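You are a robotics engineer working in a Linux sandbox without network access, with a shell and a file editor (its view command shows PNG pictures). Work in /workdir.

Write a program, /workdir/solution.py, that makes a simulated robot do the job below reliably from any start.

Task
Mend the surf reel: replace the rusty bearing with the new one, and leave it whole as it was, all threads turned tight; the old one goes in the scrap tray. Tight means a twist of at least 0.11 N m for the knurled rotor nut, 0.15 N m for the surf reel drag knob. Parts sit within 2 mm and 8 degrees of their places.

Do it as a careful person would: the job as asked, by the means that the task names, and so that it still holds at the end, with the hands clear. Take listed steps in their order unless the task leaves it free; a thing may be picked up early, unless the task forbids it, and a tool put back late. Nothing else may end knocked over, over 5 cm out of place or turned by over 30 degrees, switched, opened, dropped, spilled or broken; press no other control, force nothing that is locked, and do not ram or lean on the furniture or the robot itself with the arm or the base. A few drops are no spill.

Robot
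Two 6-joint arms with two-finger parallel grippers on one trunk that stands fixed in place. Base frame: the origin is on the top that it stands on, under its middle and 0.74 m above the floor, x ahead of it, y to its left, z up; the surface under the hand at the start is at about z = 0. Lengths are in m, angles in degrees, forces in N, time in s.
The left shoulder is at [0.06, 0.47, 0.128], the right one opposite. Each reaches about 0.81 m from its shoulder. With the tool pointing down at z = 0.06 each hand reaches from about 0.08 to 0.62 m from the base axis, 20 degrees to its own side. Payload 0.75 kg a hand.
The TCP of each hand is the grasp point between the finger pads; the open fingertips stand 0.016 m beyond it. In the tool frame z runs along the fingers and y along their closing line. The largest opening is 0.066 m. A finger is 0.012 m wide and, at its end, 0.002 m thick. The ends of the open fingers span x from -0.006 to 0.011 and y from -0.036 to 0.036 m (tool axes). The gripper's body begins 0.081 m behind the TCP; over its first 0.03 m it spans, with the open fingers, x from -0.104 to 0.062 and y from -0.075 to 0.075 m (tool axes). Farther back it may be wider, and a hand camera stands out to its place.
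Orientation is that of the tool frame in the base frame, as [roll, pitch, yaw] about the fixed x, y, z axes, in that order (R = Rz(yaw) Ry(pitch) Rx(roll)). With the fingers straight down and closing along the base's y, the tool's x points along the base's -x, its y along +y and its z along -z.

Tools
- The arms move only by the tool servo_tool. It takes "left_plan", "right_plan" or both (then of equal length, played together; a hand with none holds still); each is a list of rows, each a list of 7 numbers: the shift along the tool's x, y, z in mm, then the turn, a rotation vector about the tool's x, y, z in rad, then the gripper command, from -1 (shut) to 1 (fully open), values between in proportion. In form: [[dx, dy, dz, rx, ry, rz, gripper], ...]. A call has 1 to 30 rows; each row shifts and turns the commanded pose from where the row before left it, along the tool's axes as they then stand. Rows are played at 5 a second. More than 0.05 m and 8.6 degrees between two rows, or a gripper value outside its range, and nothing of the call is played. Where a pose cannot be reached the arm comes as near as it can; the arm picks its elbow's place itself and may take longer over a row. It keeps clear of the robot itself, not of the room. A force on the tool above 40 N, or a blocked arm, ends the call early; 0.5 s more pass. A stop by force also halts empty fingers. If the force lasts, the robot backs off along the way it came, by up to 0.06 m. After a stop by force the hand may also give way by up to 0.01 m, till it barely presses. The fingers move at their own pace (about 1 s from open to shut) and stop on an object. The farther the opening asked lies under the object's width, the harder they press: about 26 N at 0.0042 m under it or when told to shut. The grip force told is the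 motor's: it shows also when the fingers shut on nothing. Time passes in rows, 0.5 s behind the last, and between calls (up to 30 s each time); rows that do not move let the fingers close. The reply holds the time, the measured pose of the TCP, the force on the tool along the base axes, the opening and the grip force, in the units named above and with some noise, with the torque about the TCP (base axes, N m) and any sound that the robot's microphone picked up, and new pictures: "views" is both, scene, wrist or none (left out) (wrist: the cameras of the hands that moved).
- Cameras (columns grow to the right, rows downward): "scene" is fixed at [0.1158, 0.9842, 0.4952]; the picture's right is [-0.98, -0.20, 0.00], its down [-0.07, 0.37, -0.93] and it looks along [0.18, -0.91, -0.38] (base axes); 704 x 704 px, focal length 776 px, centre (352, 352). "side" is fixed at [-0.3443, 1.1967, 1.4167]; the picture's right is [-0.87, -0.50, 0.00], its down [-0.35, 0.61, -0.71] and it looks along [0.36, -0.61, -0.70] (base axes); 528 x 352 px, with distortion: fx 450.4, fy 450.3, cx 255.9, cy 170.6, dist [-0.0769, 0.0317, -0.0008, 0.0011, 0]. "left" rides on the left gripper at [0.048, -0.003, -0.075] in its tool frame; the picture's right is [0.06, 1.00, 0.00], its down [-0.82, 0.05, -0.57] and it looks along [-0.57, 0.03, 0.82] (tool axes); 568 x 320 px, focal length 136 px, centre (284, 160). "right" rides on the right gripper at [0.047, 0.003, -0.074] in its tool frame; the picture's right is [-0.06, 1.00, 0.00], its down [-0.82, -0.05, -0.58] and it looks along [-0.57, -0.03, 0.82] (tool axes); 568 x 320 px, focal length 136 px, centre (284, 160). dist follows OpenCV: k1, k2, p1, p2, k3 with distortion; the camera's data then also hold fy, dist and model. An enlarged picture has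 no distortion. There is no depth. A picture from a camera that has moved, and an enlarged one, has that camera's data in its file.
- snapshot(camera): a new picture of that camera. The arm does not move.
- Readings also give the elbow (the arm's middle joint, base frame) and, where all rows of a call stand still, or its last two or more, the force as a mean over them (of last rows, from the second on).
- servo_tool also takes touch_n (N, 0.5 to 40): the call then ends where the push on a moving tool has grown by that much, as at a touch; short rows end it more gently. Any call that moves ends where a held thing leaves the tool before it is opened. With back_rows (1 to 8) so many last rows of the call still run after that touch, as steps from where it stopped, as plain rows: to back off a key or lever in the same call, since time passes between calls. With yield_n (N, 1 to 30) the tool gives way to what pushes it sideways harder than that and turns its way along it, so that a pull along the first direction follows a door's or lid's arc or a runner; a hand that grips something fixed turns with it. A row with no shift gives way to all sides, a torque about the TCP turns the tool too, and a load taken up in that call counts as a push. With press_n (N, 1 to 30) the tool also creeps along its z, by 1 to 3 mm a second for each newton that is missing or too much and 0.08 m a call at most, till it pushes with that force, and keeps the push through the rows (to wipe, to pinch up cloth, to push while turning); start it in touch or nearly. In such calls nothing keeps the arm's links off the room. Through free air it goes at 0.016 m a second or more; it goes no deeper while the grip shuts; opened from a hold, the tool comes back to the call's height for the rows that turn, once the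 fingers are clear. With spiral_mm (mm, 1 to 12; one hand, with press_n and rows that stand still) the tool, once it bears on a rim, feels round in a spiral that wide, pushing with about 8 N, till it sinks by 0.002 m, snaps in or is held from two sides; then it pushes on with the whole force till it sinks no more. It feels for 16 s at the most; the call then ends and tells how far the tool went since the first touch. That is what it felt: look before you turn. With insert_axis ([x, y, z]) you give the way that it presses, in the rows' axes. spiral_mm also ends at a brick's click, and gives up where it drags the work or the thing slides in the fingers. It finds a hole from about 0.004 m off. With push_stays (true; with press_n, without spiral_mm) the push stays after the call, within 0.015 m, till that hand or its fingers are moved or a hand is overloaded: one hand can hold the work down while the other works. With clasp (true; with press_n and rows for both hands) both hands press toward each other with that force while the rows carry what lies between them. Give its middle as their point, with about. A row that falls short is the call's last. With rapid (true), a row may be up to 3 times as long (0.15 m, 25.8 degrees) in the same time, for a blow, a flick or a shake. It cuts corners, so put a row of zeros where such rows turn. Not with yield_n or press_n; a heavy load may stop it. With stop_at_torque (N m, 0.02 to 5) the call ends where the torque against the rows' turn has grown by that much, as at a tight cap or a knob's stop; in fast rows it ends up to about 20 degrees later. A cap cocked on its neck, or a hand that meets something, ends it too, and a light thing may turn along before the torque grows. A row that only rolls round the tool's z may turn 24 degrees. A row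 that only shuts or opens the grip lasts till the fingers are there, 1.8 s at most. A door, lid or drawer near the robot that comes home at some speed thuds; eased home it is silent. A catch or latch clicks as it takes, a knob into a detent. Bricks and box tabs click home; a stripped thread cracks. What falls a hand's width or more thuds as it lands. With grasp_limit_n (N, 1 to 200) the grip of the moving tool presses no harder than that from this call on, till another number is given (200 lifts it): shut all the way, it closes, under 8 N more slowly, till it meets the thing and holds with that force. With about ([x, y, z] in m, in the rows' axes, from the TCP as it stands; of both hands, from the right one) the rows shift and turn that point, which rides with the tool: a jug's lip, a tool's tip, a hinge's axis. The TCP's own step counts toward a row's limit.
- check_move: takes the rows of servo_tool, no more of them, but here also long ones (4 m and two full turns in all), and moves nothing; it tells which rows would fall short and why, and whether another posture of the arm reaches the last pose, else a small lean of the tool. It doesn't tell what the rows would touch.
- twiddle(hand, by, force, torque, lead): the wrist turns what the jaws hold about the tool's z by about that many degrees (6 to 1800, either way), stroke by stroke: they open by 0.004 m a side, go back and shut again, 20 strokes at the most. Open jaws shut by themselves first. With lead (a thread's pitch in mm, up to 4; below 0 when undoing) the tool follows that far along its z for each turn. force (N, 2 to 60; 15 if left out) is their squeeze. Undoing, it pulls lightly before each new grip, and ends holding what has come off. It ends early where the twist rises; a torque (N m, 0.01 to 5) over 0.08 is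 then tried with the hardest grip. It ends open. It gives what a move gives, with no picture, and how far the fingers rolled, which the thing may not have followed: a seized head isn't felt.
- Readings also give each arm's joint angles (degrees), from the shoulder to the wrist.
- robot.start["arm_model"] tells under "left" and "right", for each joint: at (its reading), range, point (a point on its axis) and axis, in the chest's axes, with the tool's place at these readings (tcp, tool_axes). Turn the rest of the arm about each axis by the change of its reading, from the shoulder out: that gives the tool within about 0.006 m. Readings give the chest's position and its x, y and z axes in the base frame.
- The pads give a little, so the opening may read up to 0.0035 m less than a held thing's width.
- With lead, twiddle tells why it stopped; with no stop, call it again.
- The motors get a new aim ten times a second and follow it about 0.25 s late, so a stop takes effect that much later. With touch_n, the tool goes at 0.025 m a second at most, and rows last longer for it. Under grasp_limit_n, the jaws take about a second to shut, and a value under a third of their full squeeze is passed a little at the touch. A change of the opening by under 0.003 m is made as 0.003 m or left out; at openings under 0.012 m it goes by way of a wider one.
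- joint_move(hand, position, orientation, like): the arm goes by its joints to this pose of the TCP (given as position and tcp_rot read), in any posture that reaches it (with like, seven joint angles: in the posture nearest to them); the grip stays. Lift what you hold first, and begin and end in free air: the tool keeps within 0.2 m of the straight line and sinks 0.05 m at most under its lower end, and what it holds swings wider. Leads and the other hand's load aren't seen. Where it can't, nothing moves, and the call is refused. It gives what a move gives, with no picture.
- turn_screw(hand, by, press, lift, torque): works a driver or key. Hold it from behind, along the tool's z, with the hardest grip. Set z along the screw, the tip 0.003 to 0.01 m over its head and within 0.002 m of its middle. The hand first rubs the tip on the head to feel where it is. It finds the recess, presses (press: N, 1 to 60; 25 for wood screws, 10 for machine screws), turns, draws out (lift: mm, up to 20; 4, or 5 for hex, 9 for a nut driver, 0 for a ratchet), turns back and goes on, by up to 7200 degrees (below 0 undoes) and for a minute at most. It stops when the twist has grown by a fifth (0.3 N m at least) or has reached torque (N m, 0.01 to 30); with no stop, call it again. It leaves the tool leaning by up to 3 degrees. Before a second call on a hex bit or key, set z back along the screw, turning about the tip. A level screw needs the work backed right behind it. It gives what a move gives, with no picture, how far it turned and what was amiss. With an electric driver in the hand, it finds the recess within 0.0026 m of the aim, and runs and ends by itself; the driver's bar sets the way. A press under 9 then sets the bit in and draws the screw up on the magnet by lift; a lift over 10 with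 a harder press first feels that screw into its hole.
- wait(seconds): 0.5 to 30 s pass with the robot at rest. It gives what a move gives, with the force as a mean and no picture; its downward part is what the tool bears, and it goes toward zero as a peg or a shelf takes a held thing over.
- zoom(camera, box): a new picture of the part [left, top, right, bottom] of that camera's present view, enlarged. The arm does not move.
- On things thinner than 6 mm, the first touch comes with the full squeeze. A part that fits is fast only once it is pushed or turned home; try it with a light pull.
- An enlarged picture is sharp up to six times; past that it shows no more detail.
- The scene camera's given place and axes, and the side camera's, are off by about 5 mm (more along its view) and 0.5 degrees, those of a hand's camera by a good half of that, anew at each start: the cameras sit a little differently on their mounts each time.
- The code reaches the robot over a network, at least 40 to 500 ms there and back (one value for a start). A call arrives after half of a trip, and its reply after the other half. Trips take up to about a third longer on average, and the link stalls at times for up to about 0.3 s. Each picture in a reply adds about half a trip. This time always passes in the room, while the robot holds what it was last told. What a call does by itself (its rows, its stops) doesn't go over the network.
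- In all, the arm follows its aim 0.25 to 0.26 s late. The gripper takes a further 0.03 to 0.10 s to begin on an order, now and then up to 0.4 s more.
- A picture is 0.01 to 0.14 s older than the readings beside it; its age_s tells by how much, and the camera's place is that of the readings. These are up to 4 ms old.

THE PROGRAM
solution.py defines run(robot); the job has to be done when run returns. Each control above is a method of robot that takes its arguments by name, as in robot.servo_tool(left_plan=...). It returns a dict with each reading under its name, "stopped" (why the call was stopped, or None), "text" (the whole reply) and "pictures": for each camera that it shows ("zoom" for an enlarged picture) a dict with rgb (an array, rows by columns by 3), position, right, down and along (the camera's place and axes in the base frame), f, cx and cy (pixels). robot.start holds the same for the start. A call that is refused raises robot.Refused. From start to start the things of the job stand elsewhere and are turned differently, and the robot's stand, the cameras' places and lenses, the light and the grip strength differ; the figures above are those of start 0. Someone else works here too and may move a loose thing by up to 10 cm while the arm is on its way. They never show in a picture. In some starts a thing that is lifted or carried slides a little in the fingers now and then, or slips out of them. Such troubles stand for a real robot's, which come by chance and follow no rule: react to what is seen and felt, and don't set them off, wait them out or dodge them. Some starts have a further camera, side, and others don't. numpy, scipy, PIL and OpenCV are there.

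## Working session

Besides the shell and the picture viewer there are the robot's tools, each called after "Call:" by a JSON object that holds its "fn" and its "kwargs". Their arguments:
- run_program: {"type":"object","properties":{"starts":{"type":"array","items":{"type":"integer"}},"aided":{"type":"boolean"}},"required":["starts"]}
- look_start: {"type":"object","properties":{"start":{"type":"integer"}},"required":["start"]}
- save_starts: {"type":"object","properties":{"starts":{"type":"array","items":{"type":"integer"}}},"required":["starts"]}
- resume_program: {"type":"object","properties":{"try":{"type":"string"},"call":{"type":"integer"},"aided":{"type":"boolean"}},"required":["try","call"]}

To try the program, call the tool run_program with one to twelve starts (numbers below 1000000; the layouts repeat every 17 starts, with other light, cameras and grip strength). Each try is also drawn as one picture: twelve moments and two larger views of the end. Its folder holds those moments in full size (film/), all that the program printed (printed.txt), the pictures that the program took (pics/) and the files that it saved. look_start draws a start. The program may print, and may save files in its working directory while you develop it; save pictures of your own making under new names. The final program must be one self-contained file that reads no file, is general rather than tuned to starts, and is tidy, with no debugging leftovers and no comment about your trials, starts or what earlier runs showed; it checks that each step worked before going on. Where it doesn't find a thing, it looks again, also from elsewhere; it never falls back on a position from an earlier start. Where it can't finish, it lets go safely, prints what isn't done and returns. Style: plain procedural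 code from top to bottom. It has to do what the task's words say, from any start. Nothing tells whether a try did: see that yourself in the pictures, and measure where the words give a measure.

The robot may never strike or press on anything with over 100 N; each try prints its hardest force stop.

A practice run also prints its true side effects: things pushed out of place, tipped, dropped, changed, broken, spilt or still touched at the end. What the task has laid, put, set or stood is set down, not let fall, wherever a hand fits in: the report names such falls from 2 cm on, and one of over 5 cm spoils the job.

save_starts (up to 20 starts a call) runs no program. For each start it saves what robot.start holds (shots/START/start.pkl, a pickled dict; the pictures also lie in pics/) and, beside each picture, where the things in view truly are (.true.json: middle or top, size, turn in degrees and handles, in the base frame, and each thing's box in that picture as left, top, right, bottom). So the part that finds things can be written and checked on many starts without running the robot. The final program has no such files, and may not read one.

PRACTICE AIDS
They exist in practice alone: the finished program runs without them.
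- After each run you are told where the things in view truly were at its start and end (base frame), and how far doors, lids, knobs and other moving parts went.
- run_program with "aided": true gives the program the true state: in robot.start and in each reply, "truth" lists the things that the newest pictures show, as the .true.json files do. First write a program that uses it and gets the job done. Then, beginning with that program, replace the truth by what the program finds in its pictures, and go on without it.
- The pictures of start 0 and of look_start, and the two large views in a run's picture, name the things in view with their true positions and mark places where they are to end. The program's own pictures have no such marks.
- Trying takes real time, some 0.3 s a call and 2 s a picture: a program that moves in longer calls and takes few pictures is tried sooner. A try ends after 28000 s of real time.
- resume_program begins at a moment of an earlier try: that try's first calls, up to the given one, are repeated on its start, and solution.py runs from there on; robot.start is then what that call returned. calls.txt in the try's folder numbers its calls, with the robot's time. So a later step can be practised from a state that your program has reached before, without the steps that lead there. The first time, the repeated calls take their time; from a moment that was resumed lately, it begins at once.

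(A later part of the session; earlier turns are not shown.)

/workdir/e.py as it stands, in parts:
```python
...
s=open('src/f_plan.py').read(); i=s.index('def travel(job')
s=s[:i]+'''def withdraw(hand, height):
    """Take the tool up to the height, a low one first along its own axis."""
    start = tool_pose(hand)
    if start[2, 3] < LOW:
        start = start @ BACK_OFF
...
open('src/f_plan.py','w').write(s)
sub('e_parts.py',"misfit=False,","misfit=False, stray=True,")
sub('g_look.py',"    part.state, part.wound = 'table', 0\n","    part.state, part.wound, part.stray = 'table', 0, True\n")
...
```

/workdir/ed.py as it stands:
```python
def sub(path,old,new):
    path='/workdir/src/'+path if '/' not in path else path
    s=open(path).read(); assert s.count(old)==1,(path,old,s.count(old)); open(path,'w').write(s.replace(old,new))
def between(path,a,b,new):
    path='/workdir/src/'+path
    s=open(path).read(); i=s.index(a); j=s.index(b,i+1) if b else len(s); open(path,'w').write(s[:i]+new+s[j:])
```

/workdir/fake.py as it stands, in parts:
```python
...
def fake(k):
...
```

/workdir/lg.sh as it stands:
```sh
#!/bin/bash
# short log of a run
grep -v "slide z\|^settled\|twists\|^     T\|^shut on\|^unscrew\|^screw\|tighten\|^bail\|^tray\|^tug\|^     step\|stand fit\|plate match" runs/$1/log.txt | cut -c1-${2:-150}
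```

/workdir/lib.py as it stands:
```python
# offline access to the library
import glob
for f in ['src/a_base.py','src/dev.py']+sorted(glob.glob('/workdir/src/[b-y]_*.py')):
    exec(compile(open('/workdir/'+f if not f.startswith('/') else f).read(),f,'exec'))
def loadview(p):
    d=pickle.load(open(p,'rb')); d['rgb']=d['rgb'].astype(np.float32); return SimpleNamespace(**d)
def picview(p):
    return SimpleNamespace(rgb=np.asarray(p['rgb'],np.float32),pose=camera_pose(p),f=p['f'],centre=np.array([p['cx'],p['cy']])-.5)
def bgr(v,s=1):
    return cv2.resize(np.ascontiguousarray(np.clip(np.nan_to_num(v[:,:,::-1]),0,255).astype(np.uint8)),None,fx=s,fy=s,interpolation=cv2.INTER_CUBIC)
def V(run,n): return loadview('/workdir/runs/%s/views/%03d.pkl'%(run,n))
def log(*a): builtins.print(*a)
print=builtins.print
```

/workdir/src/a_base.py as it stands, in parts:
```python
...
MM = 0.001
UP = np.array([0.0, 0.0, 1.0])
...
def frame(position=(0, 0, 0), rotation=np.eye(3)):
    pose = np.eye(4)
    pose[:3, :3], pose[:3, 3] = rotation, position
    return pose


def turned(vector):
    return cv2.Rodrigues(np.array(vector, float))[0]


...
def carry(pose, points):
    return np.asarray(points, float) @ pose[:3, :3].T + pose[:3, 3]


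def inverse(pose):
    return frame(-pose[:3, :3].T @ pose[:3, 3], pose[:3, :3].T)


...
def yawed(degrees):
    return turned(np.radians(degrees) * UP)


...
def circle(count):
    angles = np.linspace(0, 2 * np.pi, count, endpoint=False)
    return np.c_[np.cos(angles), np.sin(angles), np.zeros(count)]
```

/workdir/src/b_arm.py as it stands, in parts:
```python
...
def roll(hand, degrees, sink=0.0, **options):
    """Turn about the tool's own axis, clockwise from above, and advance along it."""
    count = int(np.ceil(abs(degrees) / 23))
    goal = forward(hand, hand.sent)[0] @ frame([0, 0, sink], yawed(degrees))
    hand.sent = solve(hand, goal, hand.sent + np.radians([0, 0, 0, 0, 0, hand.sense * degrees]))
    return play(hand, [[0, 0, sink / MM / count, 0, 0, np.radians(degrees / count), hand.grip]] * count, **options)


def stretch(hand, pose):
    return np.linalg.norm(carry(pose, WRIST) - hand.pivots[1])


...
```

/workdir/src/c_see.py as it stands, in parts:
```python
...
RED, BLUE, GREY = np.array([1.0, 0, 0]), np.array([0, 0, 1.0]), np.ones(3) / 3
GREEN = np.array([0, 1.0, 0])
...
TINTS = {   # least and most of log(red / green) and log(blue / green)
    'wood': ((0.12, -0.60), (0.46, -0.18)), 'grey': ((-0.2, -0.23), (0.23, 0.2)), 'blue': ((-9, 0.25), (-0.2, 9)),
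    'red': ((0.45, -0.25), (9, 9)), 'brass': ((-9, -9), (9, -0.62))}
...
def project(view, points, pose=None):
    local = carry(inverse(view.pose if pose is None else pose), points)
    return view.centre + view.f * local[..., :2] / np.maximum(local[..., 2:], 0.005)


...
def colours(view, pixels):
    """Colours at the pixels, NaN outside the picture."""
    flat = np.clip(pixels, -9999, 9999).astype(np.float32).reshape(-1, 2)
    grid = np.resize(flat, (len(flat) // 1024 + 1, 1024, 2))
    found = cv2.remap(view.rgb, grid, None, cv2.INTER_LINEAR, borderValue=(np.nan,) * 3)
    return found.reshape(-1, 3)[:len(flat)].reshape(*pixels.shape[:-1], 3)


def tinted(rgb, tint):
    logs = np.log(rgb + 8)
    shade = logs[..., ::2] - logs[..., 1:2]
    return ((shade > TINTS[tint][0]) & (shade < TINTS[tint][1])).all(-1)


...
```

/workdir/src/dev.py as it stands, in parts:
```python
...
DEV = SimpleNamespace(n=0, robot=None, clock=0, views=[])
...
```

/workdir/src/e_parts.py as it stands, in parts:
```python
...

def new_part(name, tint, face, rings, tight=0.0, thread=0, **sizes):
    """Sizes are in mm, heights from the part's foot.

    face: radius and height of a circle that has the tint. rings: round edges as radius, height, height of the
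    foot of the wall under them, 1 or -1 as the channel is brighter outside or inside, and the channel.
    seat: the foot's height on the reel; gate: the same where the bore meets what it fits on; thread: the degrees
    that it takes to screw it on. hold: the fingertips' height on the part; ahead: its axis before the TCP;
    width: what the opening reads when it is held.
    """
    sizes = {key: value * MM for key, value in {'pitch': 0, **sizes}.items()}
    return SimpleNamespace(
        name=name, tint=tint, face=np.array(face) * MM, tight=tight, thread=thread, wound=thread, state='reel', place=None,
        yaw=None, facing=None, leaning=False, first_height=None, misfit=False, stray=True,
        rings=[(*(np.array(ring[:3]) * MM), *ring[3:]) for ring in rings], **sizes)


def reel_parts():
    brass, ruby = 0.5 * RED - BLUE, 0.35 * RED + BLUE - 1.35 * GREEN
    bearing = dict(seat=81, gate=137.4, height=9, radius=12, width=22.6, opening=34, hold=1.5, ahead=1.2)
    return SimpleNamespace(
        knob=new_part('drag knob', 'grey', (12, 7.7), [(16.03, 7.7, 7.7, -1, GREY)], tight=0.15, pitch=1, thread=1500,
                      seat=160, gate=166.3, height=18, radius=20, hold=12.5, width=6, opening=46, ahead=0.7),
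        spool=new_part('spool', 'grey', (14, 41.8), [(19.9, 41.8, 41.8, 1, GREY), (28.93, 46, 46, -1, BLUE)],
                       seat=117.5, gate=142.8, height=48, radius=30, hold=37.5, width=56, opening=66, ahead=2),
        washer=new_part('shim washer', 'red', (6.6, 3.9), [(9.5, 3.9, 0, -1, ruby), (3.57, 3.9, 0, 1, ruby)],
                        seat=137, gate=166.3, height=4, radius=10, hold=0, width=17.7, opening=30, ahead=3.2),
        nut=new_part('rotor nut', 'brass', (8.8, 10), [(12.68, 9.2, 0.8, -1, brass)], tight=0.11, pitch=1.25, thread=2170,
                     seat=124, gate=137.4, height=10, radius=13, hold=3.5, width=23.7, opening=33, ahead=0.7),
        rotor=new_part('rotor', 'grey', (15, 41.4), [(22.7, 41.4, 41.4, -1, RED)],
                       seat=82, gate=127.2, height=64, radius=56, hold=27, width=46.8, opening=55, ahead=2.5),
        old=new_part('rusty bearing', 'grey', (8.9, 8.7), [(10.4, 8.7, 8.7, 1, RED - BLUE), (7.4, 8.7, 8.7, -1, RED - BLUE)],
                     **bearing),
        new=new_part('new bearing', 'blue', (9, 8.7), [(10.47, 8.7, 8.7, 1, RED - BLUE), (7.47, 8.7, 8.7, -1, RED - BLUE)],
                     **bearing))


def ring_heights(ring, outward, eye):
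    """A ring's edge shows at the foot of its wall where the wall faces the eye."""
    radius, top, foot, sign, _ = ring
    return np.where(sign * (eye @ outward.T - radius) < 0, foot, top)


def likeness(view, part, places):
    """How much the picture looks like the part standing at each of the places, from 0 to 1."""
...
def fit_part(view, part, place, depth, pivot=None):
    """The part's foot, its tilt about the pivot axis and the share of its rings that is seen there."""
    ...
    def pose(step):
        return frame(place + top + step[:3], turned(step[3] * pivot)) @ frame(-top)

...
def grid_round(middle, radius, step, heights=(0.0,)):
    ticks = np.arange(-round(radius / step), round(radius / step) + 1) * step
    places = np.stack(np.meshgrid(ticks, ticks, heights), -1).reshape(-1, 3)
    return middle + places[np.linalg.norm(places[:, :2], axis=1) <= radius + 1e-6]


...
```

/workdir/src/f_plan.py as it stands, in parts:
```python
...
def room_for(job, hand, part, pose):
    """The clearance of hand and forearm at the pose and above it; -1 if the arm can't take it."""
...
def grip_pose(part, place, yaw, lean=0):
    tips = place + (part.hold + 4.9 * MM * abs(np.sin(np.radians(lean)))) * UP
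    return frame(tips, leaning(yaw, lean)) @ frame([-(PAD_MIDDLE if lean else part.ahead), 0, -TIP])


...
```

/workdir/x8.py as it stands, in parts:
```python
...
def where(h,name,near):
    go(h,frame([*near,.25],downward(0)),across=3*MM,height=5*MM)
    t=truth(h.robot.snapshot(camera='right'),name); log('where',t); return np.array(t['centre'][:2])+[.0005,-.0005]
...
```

```bash
cd /workdir && ./lg.sh 040_start0 170 | sed -n '/take off the spool/,/take off the shim/p' | head -50; echo ......; ./lg.sh 040_start0 170 | tail -22; grep -n "     T" runs/040_start0/log.txt | tail -12; echo; ./lg.sh 040_start8 170 | grep -A14 "Trying again: stopped" | head -90
```

```text
=== take off the spool   t=234 real=153 view=21
measure spool 22 like 0.98 share 0.92 [244.5  22.7 117.9] 0.0
SET DOWN spool left [0.15 0.19 0.  ]
measure spool 23 like 0.99 share 0.95 [147.8 188.3  -2.3] 0.0
=== take off the shim washer   t=297 real=193 view=23
......
measure shim washer 57 like 0.91 share 0.80 [327.  202.   -0.2] 0.0
measure shim washer 58 like 0.73 share 0.69 [245.3  21.4 180.9] -1.0
hold shim washer [ 3.4  0.1 17.7] expected [ 3.7 -0.  17.3] tilt -1.0
above shim washer [0. 0. 0.] [  0.1238  -0.2392 170.1684]
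gate shim washer [  0.0149  -0.4301 162.3516]
down shim washer [ -0.3659   0.0486 137.0376]
measure shim washer 59 like 0.38 share 0.58 [244.3  23.3 137.1] 0.0
SEATED shim washer [ -0.2792   0.0533 137.0927] 137.10024326498328 None 0
=== put on the spool   t=1283 real=819 view=59
PICK spool left [ 0.1478  0.1883 -0.0023] 315 0 0.02049339745073781
measure spool 60 like 0.98 share 0.91 [148.5 188.9  -1.8] 0.0
measure spool 61 like 0.95 share 0.83 [243.4  21.3 177.9] 0.6
hold spool [ 1.9  0.1 53.7] expected [ 2.4 -0.5 54. ] tilt 0.6
NOT settled [ 0.7 -1.5 -2. ] [ 0.1 -0.2 -0.2]
above spool [0. 0. 0.] [  0.019  -0.012 146.766]
gate spool [  0.6771   0.0281 136.5401]
down spool [  0.9242  -0.1762 118.4247]
measure spool 62 like 0.98 share 0.94 [245.2  22.3 117.7] 0.0
SEATED spool [  0.6508  -0.9812 117.6911] 117.85075825239377 None 0
=== put on the drag knob   t=1348 real=856 view=62
Giving up: the hands have no room for the drag knob. Not done: put on the drag knob.
=== end   t=1348 real=857 view=62
666:     T surf reel drag knob [0.328, 0.115, 0.009] 77.0 0
667:     T scrap tray [0.24, 0.21, 0.012] -90.0 0
708:     T new bearing [0.24, 0.02, 0.086] 119.0 0
709:     T reel rotor [0.225, 0.02, 0.114] -91.0 0
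710:     T surf reel spool [0.24, 0.02, 0.142] -135.0 0
711:     T surf reel drag knob [0.328, 0.115, 0.009] 77.0 0
712:     T scrap tray [0.24, 0.21, 0.012] -90.0 0
715:     T new bearing [0.24, 0.02, 0.086] 119.0 0
716:     T reel rotor [0.225, 0.02, 0.114] -91.0 0
717:     T surf reel spool [0.24, 0.02, 0.142] -135.0 0
718:     T surf reel drag knob [0.328, 0.115, 0.009] 77.0 0
719:     T scrap tray [0.24, 0.21, 0.012] -90.0 0

Trying again: stopped in row 25 (right hand): the held thing left the tool; the commanded pose is now the measured one
measure rotor nut 24 like 0.60 share 0.81 [ 235.3 -273.    -0.3] 0.0
=== take off the rotor   t=407 real=278 view=24
measure rotor 25 like 0.95 share 0.98 [189.2 -83.1  81.5] 0.0
SET DOWN rotor right [ 0.43 -0.28  0.  ]
STOPPED t 437.4 p [ 430.2 -278.4   64.9] tilt [ 0.3 -0.6] yaw -269.9 F [-0.8, -1.4, 0.9] T [0.01, 0.0, -0.03] w 0.005 0.0 stopped in row 5 (right hand): the held thing le
Trying again: stopped in row 5 (right hand): the held thing left the tool; the commanded pose is now the measured one
measure rotor 27 like 0.98 share 1.00 [ 431.6 -277.6    0.3] 0.0
=== scrap the rusty bearing   t=448 real=303 view=27
measure rusty bearing 28 like 0.46 share 0.72 [189.2 -83.   82. ] 0.0
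NOT settled [ 0.8 -1.3 -0.8] [-0.3 -0.4 -0.5]
SET DOWN rusty bearing right [0.1863 0.109  0.004 ]
Trying again: the rusty bearing did not come to stand on the table
SET DOWN rusty bearing right [ 0.38 -0.13  0.  ]
measure rusty bearing 31 like 0.84 share 0.91 [ 384.  -132.     2.8] 0.0
PICK rusty bearing right [ 0.384  -0.132   0.0028] 0 0 0.018124199446861323
measure rusty bearing 32 like 0.89 share 0.89 [ 384.2 -132.     3.1] 0.0
SET DOWN rusty bearing right [0.1873 0.109  0.004 ]
measure rusty bearing 35 like 0.94 share 0.88 [189.6 110.7   5.9] 0.0
=== put on the new bearing   t=632 real=432 view=36
PICK new bearing right [ 0.1695 -0.1691 -0.0017] 120 -30 0.008771524384570253
--
Trying again: stopped in row 6 (right hand): the held thing left the tool; the commanded pose is now the measured one
measure drag knob 63 like 0.86 share 0.90 [ 250.3 -159.3   -0.6] 0.0
PICK drag knob right [ 0.2503 -0.1593 -0.0006] -46.51646933683392 30 0.010771336241181387
measure drag knob 64 like 0.89 share 0.71 [ 254.  -161.     2.2] 0.0
Trying again: the drag knob has to be taken another way
Giving up: the hands have no room for the drag knob. Not done: put on the drag knob.
=== end   t=1302 real=841 view=64
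```

```bash
cd /workdir && cat > m1.py <<'E'
exec(open('lib.py').read())
D=pickle.load(open('drops.pkl','rb'))
ims=[]
for r,n,t,ns in D:
    if n=='rotor' and t['tilt']>30:
        for k in ns[1:]:
            ims.append(bgr(V(r,k).rgb))
rows=[np.hstack(ims[i:i+2]) for i in range(0,len(ims),2)]
cv2.imwrite('m.png',np.vstack(rows)); print(ims[0].shape)
E
python3 m1.py
```

```text
(320, 568, 3)
```

View /workdir/m.png

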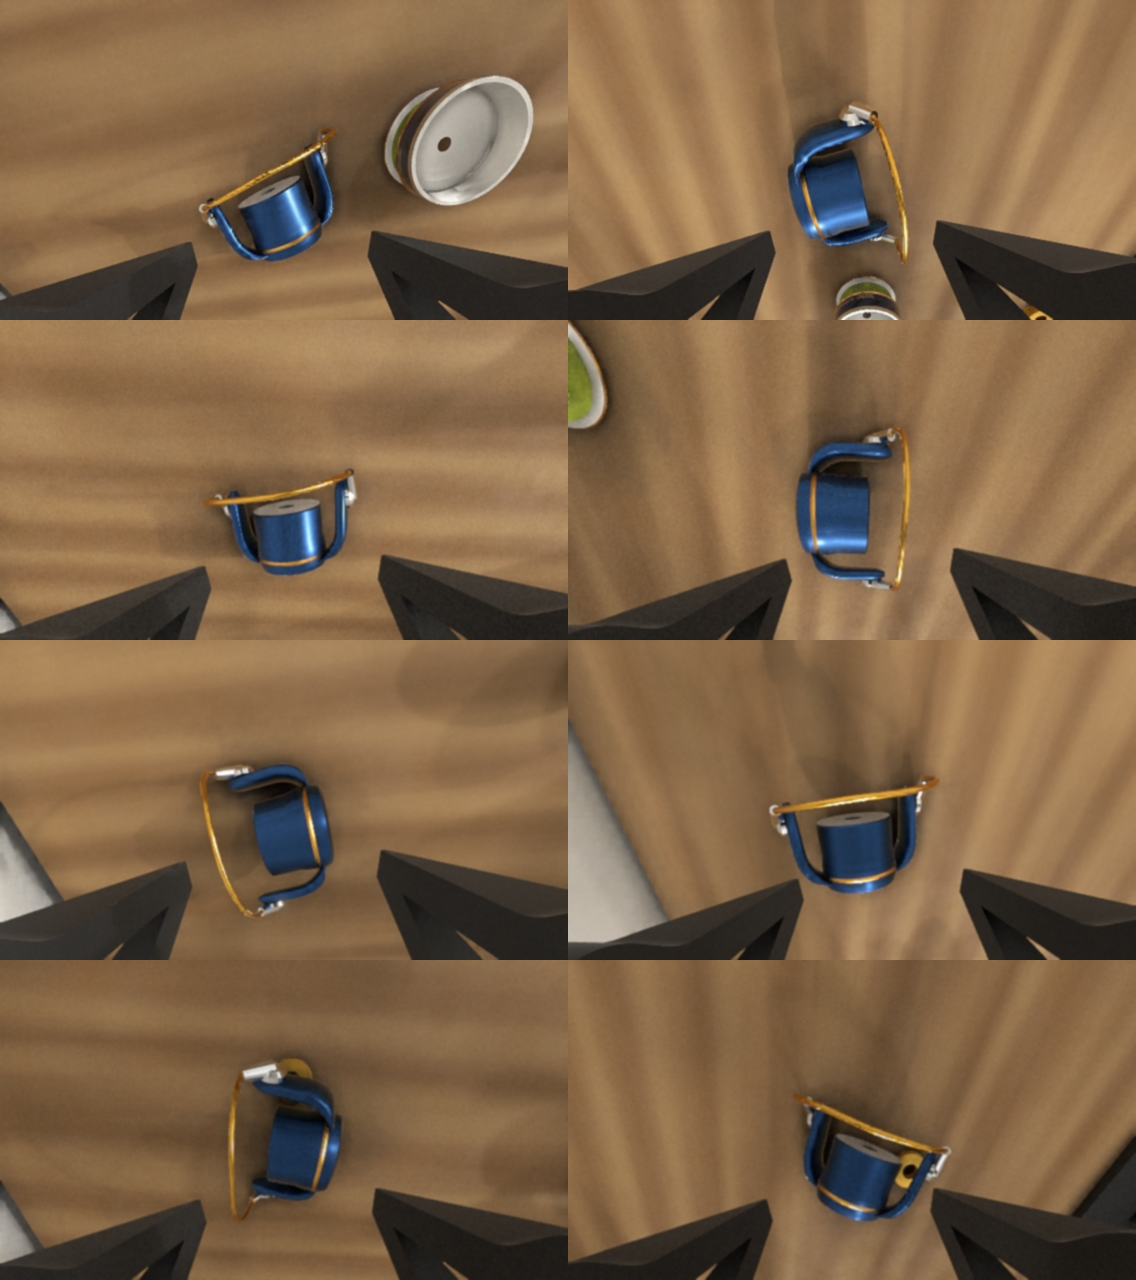

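```bash
cd /workdir && cat > m1.py <<'E'
exec(open('lib.py').read())
D=pickle.load(open('drops.pkl','rb'))
def crop(r,k,c,half):
    v=V(r,k); u=project(v,np.array(c)); s=v.f*half/carry(inverse(v.pose),c)[2]
    M=np.array([[s/110,0,u[0]-s],[0,s/110,u[1]-s]])
    return cv2.warpAffine(bgr(v.rgb),M,(220,220),flags=cv2.INTER_CUBIC|cv2.WARP_INVERSE_MAP)
ims=[]
for name,half in (('spool',.055),('drag knob',.035),('rotor nut',.028),('shim washer',.025)):
  seen=set()
  for r,n,t,ns in D:
    if n==name and t['tilt']>30 and (t['tilt'] not in seen or t['tilt'] in (92,147)):
        seen.add(t['tilt'])
        for k in ns[1:]:
            im=crop(r,k,t['centre'],half); cv2.putText(im,'%s %d'%(r[4:],t['tilt']),(2,12),0,.45,(255,255,255)); ims.append(im)
while len(ims)%6: ims.append(ims[0]*0)
cv2.imwrite('m.png',np.vstack([np.hstack(ims[i:i+6]) for i in range(0,len(ims),6)]))
E
python3 m1.py
```

```text
(no output)
```

View /workdir/m.png

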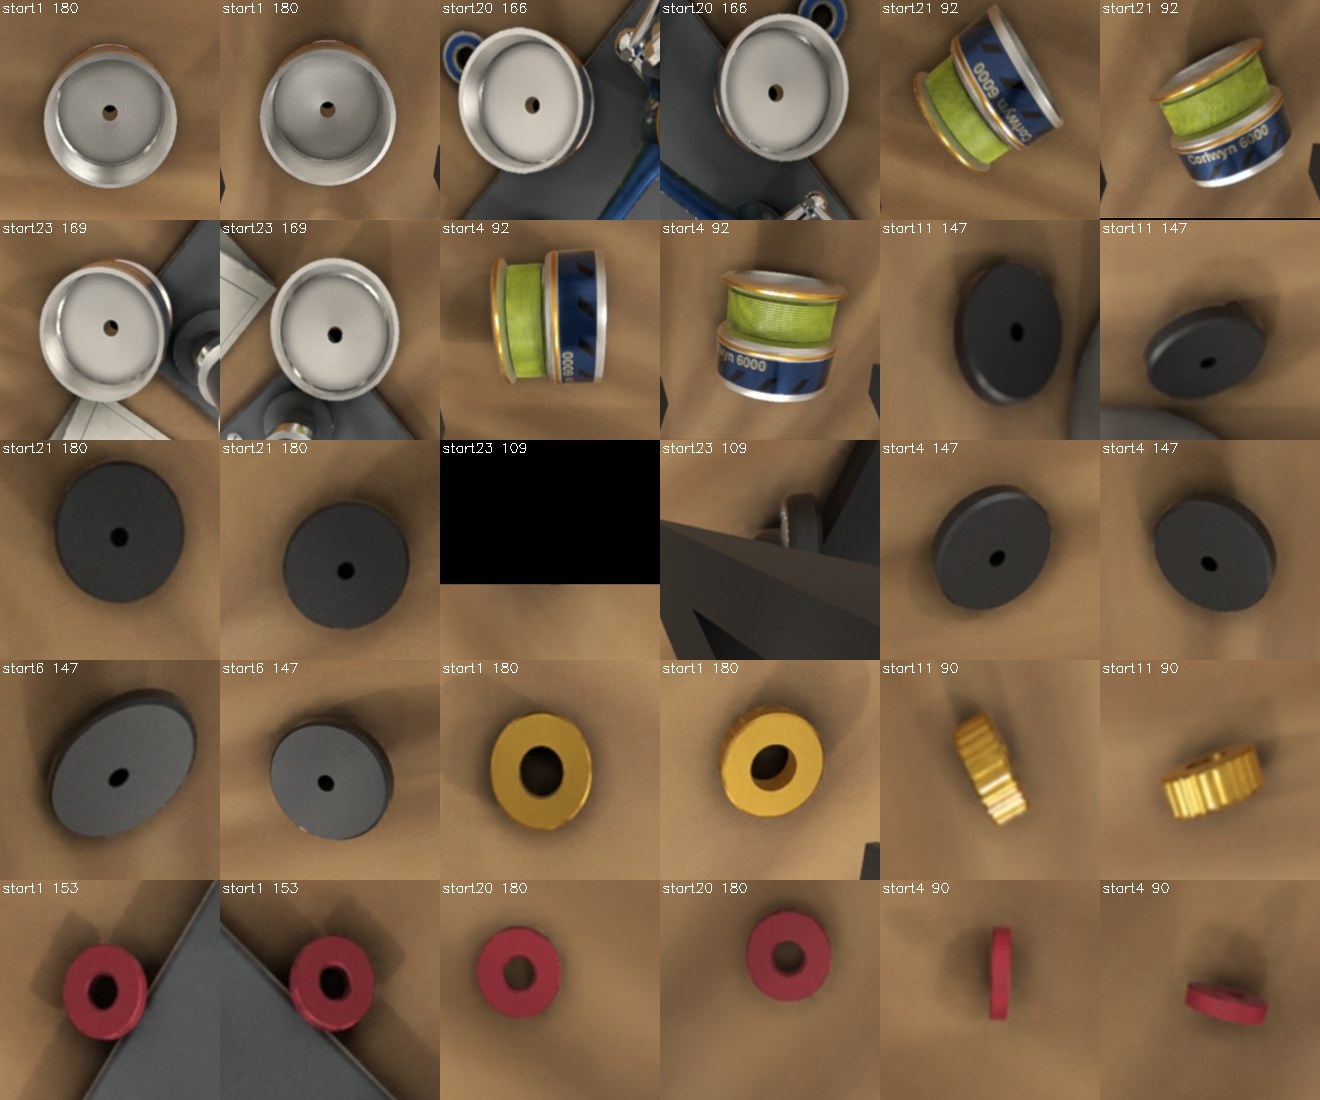

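```bash
cd /workdir && ./lg.sh 040_start0 170 | grep -i "knob" | head; cat > t1.py <<'E'
exec(open('fake.py').read())
job=fake(0); k=job.parts.knob; k.state='table'; k.place=np.array([.330,.117,-.001])
for yaw in range(0,360,15):
    p=grip_pose(k,k.place,yaw); print(yaw, round(room_for(job,job.left,k,p)*1000,1), round(stretch(job.left,p),3), end=' | ')
print()
D=pickle.load(open('drops.pkl','rb')); P={p.name:p for p in vars(reel_parts()).values()}
def log(*a): pass
def draw(*a): pass
for r,n,t,ns in sorted(D,key=lambda d:(d[1],d[2]['tilt'])):
    out=[]
    for kk in ns:
        v=V(r,kk); c=np.array(t['centre'])*[1,1,0]; pl=grid_round(c,20*MM,1.5*MM); s=likeness(v,P[n],pl)
        place,tilt,share=fit_part(v,P[n],pl[s.argmax()],2*MM)
        out.append('%.2f/%.2f'%(s.max(),share))
    print(r[4:],n,t['tilt'],out)
E
python3 t1.py
```

```text
=== take off the drag knob   t=101 real=60 view=19
measure drag knob 20 like 0.88 share 0.79 [244.8  24.  162.5] 0.0
SET DOWN drag knob left [0.33 0.12 0.  ]
measure drag knob 21 like 0.83 share 0.67 [331.9 118.7   0. ] 0.0
=== put on the drag knob   t=1348 real=856 view=62
Giving up: the hands have no room for the drag knob. Not done: put on the drag knob.
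0 -5.0 0.456 | 15 -5.0 0.456 | 30 -5.0 0.456 | 45 -5.0 0.455 | 60 5.0 0.455 | 75 9.0 0.455 | 90 5.0 0.455 | 105 -5.0 0.455 | 120 -1000 0.455 | 135 -1000 0.455 | 150 -2.7 0.455 | 165 -7.4 0.455 | 180 1.1 0.455 | 195 -11.3 0.455 | 210 -32.4 0.455 | 225 -30.0 0.456 | 240 -33.4 0.456 | 255 -18.7 0.456 | 270 -12.9 0.456 | 285 -12.5 0.456 | 300 -11.5 0.456 | 315 0.1 0.456 | 330 -2.8 0.456 | 345 -6.6 0.456 | 
start1 drag knob 0 ['0.00/0.00', '0.00/0.00', '0.43/0.38']
start12 drag knob 0 ['0.88/0.92', '0.86/0.75', '0.86/0.71']
start18 drag knob 0 ['0.84/0.90', '0.84/0.79', '0.81/0.75']
start20 drag knob 0 ['0.92/0.90', '0.87/0.62', '0.91/0.77']
start23 drag knob 109 ['0.09/0.19', '0.00/0.00', '0.14/0.02']
start11 drag knob 147 ['0.02/0.12', '0.04/0.08', '0.09/0.17']
start4 drag knob 147 ['0.01/0.08', '0.04/0.04', '0.02/0.04']
start6 drag knob 147 ['0.24/0.33', '0.42/0.25', '0.40/0.23']
start21 drag knob 180 ['0.10/0.21', '0.11/0.17', '0.09/0.12']
start3 drag knob 180 ['0.13/0.29', '0.14/0.21', '0.07/0.12']
start11 rotor 0 ['0.98/0.94', '0.96/0.92', '0.98/0.90']
start12 rotor 0 ['0.99/1.00', '0.97/1.00', '0.98/0.94']
start20 rotor 0 ['0.99/0.88', '0.91/1.00', '0.94/0.90']
start23 rotor 0 ['1.00/0.94', '0.97/0.96', '0.98/0.94']
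start1 rotor 93 ['0.08/0.33', '0.07/0.35', '0.07/0.25']
start3 rotor 93 ['0.17/0.19', '0.12/0.21', '0.00/0.23']
start4 rotor 93 ['0.10/0.23', '0.08/0.23', '0.07/0.21']
start6 rotor 93 ['0.03/0.25', '0.03/0.10', '0.06/0.10']
start3 rotor nut 0 ['0.67/0.83', '0.86/0.65', '0.87/0.79']
start6 rotor nut 0 ['0.60/0.71', '0.86/0.83', '0.84/0.75']
start11 rotor nut 90 ['0.06/0.27', '0.11/0.19', '0.13/0.23']
start23 rotor nut 90 ['0.25/0.25', '0.24/0.23', '0.50/0.23']
start1 rotor nut 180 ['0.74/0.79', '0.89/0.71', '0.91/0.90']
start12 rotor nut 180 ['0.64/0.81', '0.85/0.75', '0.87/0.79']
start20 rotor nut 180 ['0.74/0.81', '0.85/0.69', '0.89/0.67']
start21 rotor nut 180 ['0.67/0.71', '0.84/0.67', '0.87/0.79']
start4 rotor nut 180 ['0.70/0.88', '0.87/0.81', '0.91/0.79']
start1 rusty bearing 0 ['0.00/0.09', '0.85/0.94', '0.88/0.92']
start12 rusty bearing 0 ['0.00/0.13', '0.94/0.87', '0.89/0.93']
start20 rusty bearing 0 ['0.00/0.11', '0.57/0.87', '0.86/0.92']
start21 rusty bearing 0 ['0.41/0.87', '0.71/0.75', '0.86/0.92']
start23 rusty bearing 0 ['0.00/0.13', '0.94/0.94', '0.91/0.95']
start4 rusty bearing 180 ['0.00/0.14', '0.86/0.91', '0.76/0.84']
start6 rusty bearing 180 ['0.00/0.13', '0.81/0.86', '0.85/0.87']
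start11 shim washer 0 ['0.77/0.77', '0.93/0.77', '0.88/0.80']
start23 shim washer 0 ['0.91/0.94', '0.99/0.77', '0.00/0.00']
start3 shim washer 0 ['0.83/0.81', '0.96/0.78', '0.94/0.77']
start6 shim washer 0 ['0.65/0.84', '0.84/0.88', '0.84/0.83']
start4 shim washer 90 ['0.13/0.14', '0.11/0.08', '0.12/0.08']
start1 shim washer 153 ['0.77/0.81', '0.89/0.81', '0.88/0.77']
start20 shim washer 180 ['0.85/0.91', '0.96/0.61', '0.93/0.67']
start21 spool 92 ['0.10/0.18', '0.15/0.07', '0.09/0.23']
start4 spool 92 ['0.12/0.20', '0.15/0.14', '0.08/0.16']
start20 spool 166 ['0.26/0.23', '0.23/0.17', '0.26/0.18']
start23 spool 169 ['0.29/0.39', '0.26/0.34', '0.26/0.07']
start1 spool 180 ['0.33/0.19', '0.46/0.60', '0.34/0.61']
start11 spool 180 ['0.43/0.32', '0.30/0.12', '0.30/0.15']
start12 spool 180 ['0.27/0.43', '0.46/0.59', '0.46/0.53']
start18 spool 180 ['0.29/0.24', '0.29/0.15', '0.28/0.19']
start3 spool 180 ['0.43/0.53', '0.41/0.48', '0.42/0.48']
start6 spool 180 ['0.30/0.24', '0.26/0.15', '0.33/0.48']
```

```bash
cd /workdir
cat > src/e_topple.py <<'E'
# ---------------------------------------------------------------- toppled parts

PATCH = 128    # pixels


def toppled_pose(part, waist, tilt, way):
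    """The part with its waist at that point and its top tilted toward the heading way."""
    return frame(waist, yawed(way) @ turned([0, np.radians(tilt), 0])) @ frame(-part.waist * UP)


def waist_height(part, tilt):
    return -min(carry(toppled_pose(part, np.zeros(3), tilt, 0), points)[:, 2].min() for points, _ in part.shape)


def paint(canvas, view, points, value):
    corners = np.clip(project(view, points), -9999, 9999) * 16
    cv2.fillConvexPoly(canvas, cv2.convexHull(corners.astype(np.int32)), value, shift=4)


def painted(view, part, pose):
    """The part as the view would show it: each pixel has the number of its tint, 0 beside the part."""
    canvas = np.zeros(view.rgb.shape[:2], np.uint8)
    pieces = [(carry(pose, points), list(TINTS).index(tint)) for points, tint in part.shape]
    for points, number in sorted(pieces, key=lambda piece: -np.linalg.norm(piece[0].mean(0) - view.pose[:3, 3])):
        paint(canvas, view, points, number)
    return canvas


def patch_of(view, middle, half):
    scale = PATCH / 2 / (view.f * half / carry(inverse(view.pose), middle)[2])
    corner = project(view, middle) - PATCH / 2 / scale
    pixels = corner + np.stack(np.meshgrid(np.arange(PATCH), np.arange(PATCH)), -1) / scale
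    return SimpleNamespace(rgb=colours(view, pixels), pose=view.pose, f=view.f * scale, centre=(view.centre - corner) * scale)


def climb(score, values, steps, scales):
    """The best score near the values, and where it is."""
    best = score(values)
    for scale in scales:
        for _ in range(8):
            better, trial = max(((score(values + step), values + step) for step in scale * np.r_[steps, -steps]), key=lambda t: t[0])
            if better <= best:
                break
            best, values = better, trial
    return best, values


def fit_toppled(view, part, place, tilts):
    """How the part lies near the place on the table, by its colours, or None. Unknown pixels are NaN in the view."""
    size = min(part.radius, 0.04)
    view = patch_of(view, place + waist_height(part, tilts[0]) * UP, 2.2 * size + 6 * MM)
    known, wood = np.isfinite(view.rgb[..., 0]), tinted(view.rgb, 'wood')
    worth = np.array([np.where(tinted(view.rgb, tint), 1.0, -0.2 * known - 0.8 * wood) for tint in TINTS])
    worth[0] = 0

    def score(values):
        canvas = painted(view, part, toppled_pose(part, values[:3], *values[3:]))
        return np.take_along_axis(worth, canvas[None], 0).sum()

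    steps = np.diag([size / 4, size / 4, 0, 0, 15])[[0, 1, 4]]
    starts = [np.r_[place + waist_height(part, tilt) * UP, tilt, way] for tilt in tilts for way in range(0, 360, 45 if tilt % 180 else 360)]
    rough = sorted((climb(score, start, steps, (1, 0.5)) for start in starts), key=lambda fit: -fit[0])[:3]
    sight = (view.pose[:3, 3] - place) / np.linalg.norm(view.pose[:3, 3] - place)

    def likely(values):
        return score(values) * (1 - 0.02 * ((values[2] - place[2] - waist_height(part, values[3])) / (4 * MM)) ** 2)

    best, values = max((climb(likely, fit[1], np.r_[steps, [[*4 * MM * sight, 0, 0]]], (0.5, 0.25, 0.12)) for fit in rough),
                       key=lambda fit: fit[0])
    inside = painted(view, part, toppled_pose(part, values[:3], *values[3:])) > 0
    rim = cv2.dilate(inside.astype(np.uint8), np.ones((13, 13))) > cv2.dilate(inside.astype(np.uint8), np.ones((5, 5)))
    match, clear = best / inside.sum(), wood[rim].sum() / max(known[rim].sum(), 0.4 * rim.sum())
    log('toppled', part.name, 'match %.2f clear %.2f' % (match, clear), (values[:3] / MM).round(1), values[3:].round())  # DEV
    draw_toppled(view, painted(view, part, toppled_pose(part, values[:3], *values[3:])), 'lie')  # DEV
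    if match < 0.45 or clear < 0.6:
        return None
    return SimpleNamespace(waist=values[:3], tilt=values[3], way=values[4])


E
cat >> src/dev.py <<'E'
def draw_toppled(view, canvas, tag):
    im = cv2.resize(np.nan_to_num(view.rgb[:, :, ::-1]).clip(0, 255).astype(np.uint8), None, fx=2, fy=2)
    big = cv2.resize(canvas, None, fx=2, fy=2, interpolation=0)
    im[(big != np.roll(big, 1, 0)) | (big != np.roll(big, 1, 1))] = (255, 0, 255)
    DEV.last = im; DEV.k = getattr(DEV, 'k', 0) + 1
    if DEV.robot is not None:
        os.makedirs('fits', exist_ok=True); cv2.imwrite('fits/%03d_%s%d.jpg' % (DEV.n, tag, DEV.k), im)
E
python3 - <<'E'
from ed import *
sub('e_parts.py','''def new_part(name, tint, face, rings, tight=0.0, thread=0, **sizes):''','''def drum(radius, low, high, tint):
    return np.vstack([radius * circle(16) + height * UP for height in (low, high)]) * MM, tint


def rod(start, end, radius, tint):
    return np.vstack([np.add(point, radius * np.r_[np.eye(3), -np.eye(3)]) for point in (start, end)]) * MM, tint


def rotor_shape():
    """The arms stand along y, the bail arches toward -x."""
    arch = circle(16)[4:13] * [53, 47, 0] + [0, 0, 58]
    arms = [rod([0, side * y0, z0], [0, side * y1, z1], 5, 'blue')
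            for side in (-1, 1) for y0, z0, y1, z1 in ((22, 6, 38, 18), (38, 18, 39, 54))]
    return ([drum(23, 0, 41, 'blue'), drum(22, 41.4, 41.4, 'grey')] + arms
            + [rod(start, end, 1.8, 'brass') for start, end in zip(arch, arch[1:])])


def new_part(name, tint, face, rings, shape, rests=(90,), tight=0.0, thread=0, **sizes):''')
sub('e_parts.py','''        name=name, tint=tint, face''','''        name=name, shape=shape, rests=rests, lie=None, tint=tint, face''')
between('e_parts.py','def reel_parts():','def ring_heights','''def reel_parts():
    brass, ruby = 0.5 * RED - BLUE, 0.35 * RED + BLUE - 1.35 * GREEN
    bearing = dict(seat=81, gate=137.4, height=9, radius=12, width=22.6, opening=34, hold=1.5, ahead=1.2, waist=4.5, girth=22.6)
    return SimpleNamespace(
        knob=new_part('drag knob', 'grey', (12, 7.7), [(16.03, 7.7, 7.7, -1, GREY)],
                      [drum(19.5, 0, 7.7, 'grey'), drum(5, 7.7, 18, 'grey')], (109, 147, 180), tight=0.15, pitch=1, thread=1500,
                      seat=160, gate=166.3, height=18, radius=20, hold=12.5, width=6, opening=47, ahead=0.7, waist=3.9, girth=37.5),
        spool=new_part('spool', 'grey', (14, 41.8), [(19.9, 41.8, 41.8, 1, GREY), (28.93, 46, 46, -1, BLUE)],
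                       [drum(29.5, 0, 3, 'grey'), drum(29.5, 3, 20, 'blue'), drum(29.5, 20, 26, 'grey'), drum(26.5, 26, 43, 'brass'),
                        drum(29, 43, 47, 'grey')], (92, 180),
                       seat=117.5, gate=142.8, height=48, radius=30, hold=37.5, width=56, opening=66, ahead=2, waist=22, girth=57.5),
        washer=new_part('shim washer', 'red', (6.6, 3.9), [(9.5, 3.9, 0, -1, ruby), (3.57, 3.9, 0, 1, ruby)], [drum(9.5, 0, 3.9, 'red')],
                        seat=137, gate=166.3, height=4, radius=10, hold=0, width=17.7, opening=30, ahead=3.2, waist=2, girth=17.7),
        nut=new_part('rotor nut', 'brass', (8.8, 10), [(12.68, 9.2, 0.8, -1, brass)], [drum(12.7, 0, 10, 'brass')],
                     tight=0.11, pitch=1.25, thread=2170,
                     seat=124, gate=137.4, height=10, radius=13, hold=3.5, width=23.7, opening=33, ahead=0.7, waist=5, girth=23.7),
        rotor=new_part('rotor', 'grey', (15, 41.4), [(22.7, 41.4, 41.4, -1, RED)], rotor_shape(), (93,),
                       seat=82, gate=127.2, height=64, radius=56, hold=27, width=46.8, opening=53, ahead=2.5, waist=27, girth=46),
        old=new_part('rusty bearing', 'grey', (8.9, 8.7), [(10.4, 8.7, 8.7, 1, RED - BLUE), (7.4, 8.7, 8.7, -1, RED - BLUE)],
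                     [drum(12, 0, 9, 'grey')], **bearing),
        new=new_part('new bearing', 'blue', (9, 8.7), [(10.47, 8.7, 8.7, 1, RED - BLUE), (7.47, 8.7, 8.7, -1, RED - BLUE)],
                     [drum(12, 0, 9, 'grey')], **bearing))


''')
E
cat ed.py; cat > t2.py <<'E'
exec(open('lib.py').read())
import time
D=pickle.load(open('drops.pkl','rb')); P={p.name:p for p in vars(reel_parts()).values()}
ims=[]
for r,n,t,ns in sorted(D,key=lambda d:(d[1],d[2]['tilt'])):
    if t['tilt']<30 or (t['tilt']>150 and n not in('spool','drag knob')): continue
    if n=='spool' and r[4:] in ('start11','start12','start18'): continue
    for kk in ns:
        v=V(r,kk); c=np.array(t['centre'])*[1,1,0]; t0=time.time()
        print(r[4:],t['tilt'],end=' ')
        f=fit_toppled(v,P[n],c,P[n].rests)
        im=DEV.last; cv2.putText(im,'%s %d -> %s'%(r[4:],t['tilt'],f and '%d'%f.tilt),(2,12),0,.45,(255,255,255)); ims.append(cv2.resize(im,(200,200)))
print(time.time()-t0)
while len(ims)%9: ims.append(ims[0]*0)
cv2.imwrite('m.png',np.vstack([np.hstack(ims[i:i+9]) for i in range(0,len(ims),9)]))
E
python3 t2.py
```

```text
def sub(path,old,new):
    path='/workdir/src/'+path if '/' not in path else path
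    s=open(path).read(); assert s.count(old)==1,(path,old,s.count(old)); open(path,'w').write(s.replace(old,new))
def between(path,a,b,new):
    path='/workdir/src/'+path
    s=open(path).read(); i=s.index(a); j=s.index(b,i+1) if b else len(s); open(path,'w').write(s[:i]+new+s[j:])
start23 109 toppled drag knob match 0.53 clear 0.98 [ 127.2 -376.8   18.7] [109.  75.]
start23 109 toppled drag knob match 0.00 clear 0.03 [ 118.  -373.    19.7] [109.   0.]
start23 109 toppled drag knob match 0.96 clear 0.22 [ 121.3 -389.8   24.6] [109. 195.]
start11 147 toppled drag knob match 0.88 clear 1.00 [ 71.2 -29.4  14.1] [147.  11.]
start11 147 toppled drag knob match 0.90 clear 1.00 [ 69.6 -28.7  12.7] [147.   4.]
start11 147 toppled drag knob match 0.87 clear 0.99 [ 68.2 -29.5  13.1] [147.  15.]
start4 147 toppled drag knob match 0.84 clear 1.00 [ 292.3 -502.8   12.6] [147. 218.]
start4 147 toppled drag knob match 0.90 clear 1.00 [ 292.8 -502.9   11.1] [147. 214.]
start4 147 toppled drag knob match 0.89 clear 1.00 [ 290.7 -502.    11.6] [147. 234.]
start6 147 toppled drag knob match 0.92 clear 1.00 [  53.2 -266.    13.6] [147. 248.]
start6 147 toppled drag knob match 0.93 clear 1.00 [  53.6 -266.6   13.6] [147. 242.]
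start6 147 toppled drag knob match 0.95 clear 1.00 [  52.4 -266.6   13.4] [ 147. -116.]
start21 180 toppled drag knob match 0.96 clear 1.00 [ 187.2 -306.8   13.6] [147.  -4.]
start21 180 toppled drag knob match 0.94 clear 1.00 [ 188.  -307.2   12.6] [147.  58.]
start21 180 toppled drag knob match 0.90 clear 1.00 [ 187.4 -306.1   13.1] [147. 174.]
start3 180 toppled drag knob match 0.96 clear 1.00 [ 211.  -345.    14.1] [147.  22.]
start3 180 toppled drag knob match 0.94 clear 1.00 [ 211.  -344.4   14.1] [147. 105.]
start3 180 toppled drag knob match 0.92 clear 1.00 [ 210.9 -345.    14. ] [147.  75.]
start1 93 toppled rotor match 0.35 clear 0.99 [ 414.8 -507.6   17.8] [ 93. 195.]
start1 93 toppled rotor match 0.40 clear 0.98 [ 416.4 -510.1   18.8] [ 93. 195.]
start1 93 toppled rotor match 0.37 clear 0.96 [ 410.1 -501.    17.9] [ 93. 199.]
start3 93 toppled rotor match 0.29 clear 1.00 [ 488.7 -407.4   15.8] [ 93. 195.]
start3 93 toppled rotor match 0.36 clear 1.00 [ 489.4 -407.4   15.4] [ 93. 195.]
start3 93 toppled rotor match 0.37 clear 0.98 [ 486.  -404.5   16.4] [ 93. 193.]
start4 93 toppled rotor match 0.26 clear 1.00 [ 567.6 -487.8   20.8] [ 93. 281.]
start4 93 toppled rotor match 0.33 clear 0.99 [ 570.5 -489.1   20.4] [ 93. 283.]
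start4 93 toppled rotor match 0.41 clear 0.97 [ 569.8 -486.5   18.4] [ 93. 279.]
start6 93 toppled rotor match 0.22 clear 0.93 [ 350.7 -440.5   13.8] [ 93. 262.]
start6 93 toppled rotor match 0.33 clear 0.93 [ 351.7 -443.1   18.4] [ 93. 262.]
start6 93 toppled rotor match 0.47 clear 0.96 [ 342.7 -439.1   17.9] [ 93. 262.]
start11 90 toppled rotor nut match 0.11 clear 1.00 [187.7 -54.   -1.1] [90.  0.]
start11 90 toppled rotor nut match 0.29 clear 1.00 [187.3 -55.5   6.2] [90.  4.]
start11 90 toppled rotor nut match 0.42 clear 1.00 [183.1 -55.9   7.7] [90. 11.]
start23 90 toppled rotor nut match 0.72 clear 0.69 [ 39.3 -45.5  11.8] [90. 47.]
start23 90 toppled rotor nut match 0.74 clear 0.68 [ 38.9 -45.4  10.8] [90. 49.]
start23 90 toppled rotor nut match 0.83 clear 0.68 [ 36.2 -46.4  10.9] [90. 43.]
start4 90 toppled shim washer match 0.94 clear 0.99 [ 326.8 -241.7   10. ] [ 90. 124.]
start4 90 toppled shim washer match 0.95 clear 1.00 [ 325.9 -241.     9.5] [ 90. 124.]
start4 90 toppled shim washer match 0.89 clear 1.00 [ 325.6 -241.6    9. ] [ 90. -56.]
start21 92 toppled spool match 0.30 clear 1.00 [ 450.  -284.8   26.4] [ 92. -34.]
start21 92 toppled spool match 0.37 clear 1.00 [ 450.7 -285.5   24.4] [ 92. -34.]
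start21 92 toppled spool match 0.31 clear 1.00 [ 449.3 -284.7   28.4] [ 92. -32.]
start4 92 toppled spool match 0.34 clear 1.00 [ 485.8 -278.9   25.9] [ 92. 292.]
start4 92 toppled spool match 0.46 clear 0.99 [ 487.8 -278.8   26.4] [ 92. -68.]
start4 92 toppled spool match 0.30 clear 1.00 [ 484.7 -280.2   26. ] [ 92. 292.]
start20 166 toppled spool match 0.97 clear 0.52 [ 351.4 -147.3   27. ] [180. -26.]
start20 166 toppled spool match 0.96 clear 0.53 [ 352.3 -146.4   26.5] [180. -11.]
start20 166 toppled spool match 0.97 clear 0.53 [ 349.  -146.5   27.5] [180.  15.]
start23 169 toppled spool match 0.94 clear 0.63 [ 436.7 -132.9   25.5] [180.  -4.]
start23 169 toppled spool match 0.89 clear 0.65 [ 436.5 -133.1   26.5] [180.  11.]
start23 169 toppled spool match 0.98 clear 0.70 [ 431.3 -133.2   27.5] [180.  11.]
start1 180 toppled spool match 0.96 clear 1.00 [ 404.8 -413.    25.5] [180.  13.]
start1 180 toppled spool match 0.89 clear 1.00 [ 404.7 -413.    26. ] [180.   4.]
start1 180 toppled spool match 0.90 clear 1.00 [ 404.  -412.3   26. ] [180. -21.]
start3 180 toppled spool match 0.70 clear 1.00 [ 659.7 -444.4   25.4] [180. -22.]
start3 180 toppled spool match 0.58 clear 0.78 [ 662.3 -443.4   24.2] [180.  11.]
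start3 180 toppled spool match 0.66 clear 0.93 [ 663.  -442.4   21.2] [180.   9.]
start6 180 toppled spool match 0.96 clear 0.98 [ 350.9 -174.2   27. ] [180.  11.]
start6 180 toppled spool match 0.94 clear 0.98 [ 351.1 -174.    25. ] [180. -26.]
start6 180 toppled spool match 0.93 clear 0.99 [ 350.2 -174.    25.5] [180.  -4.]
0.18647241592407227
```

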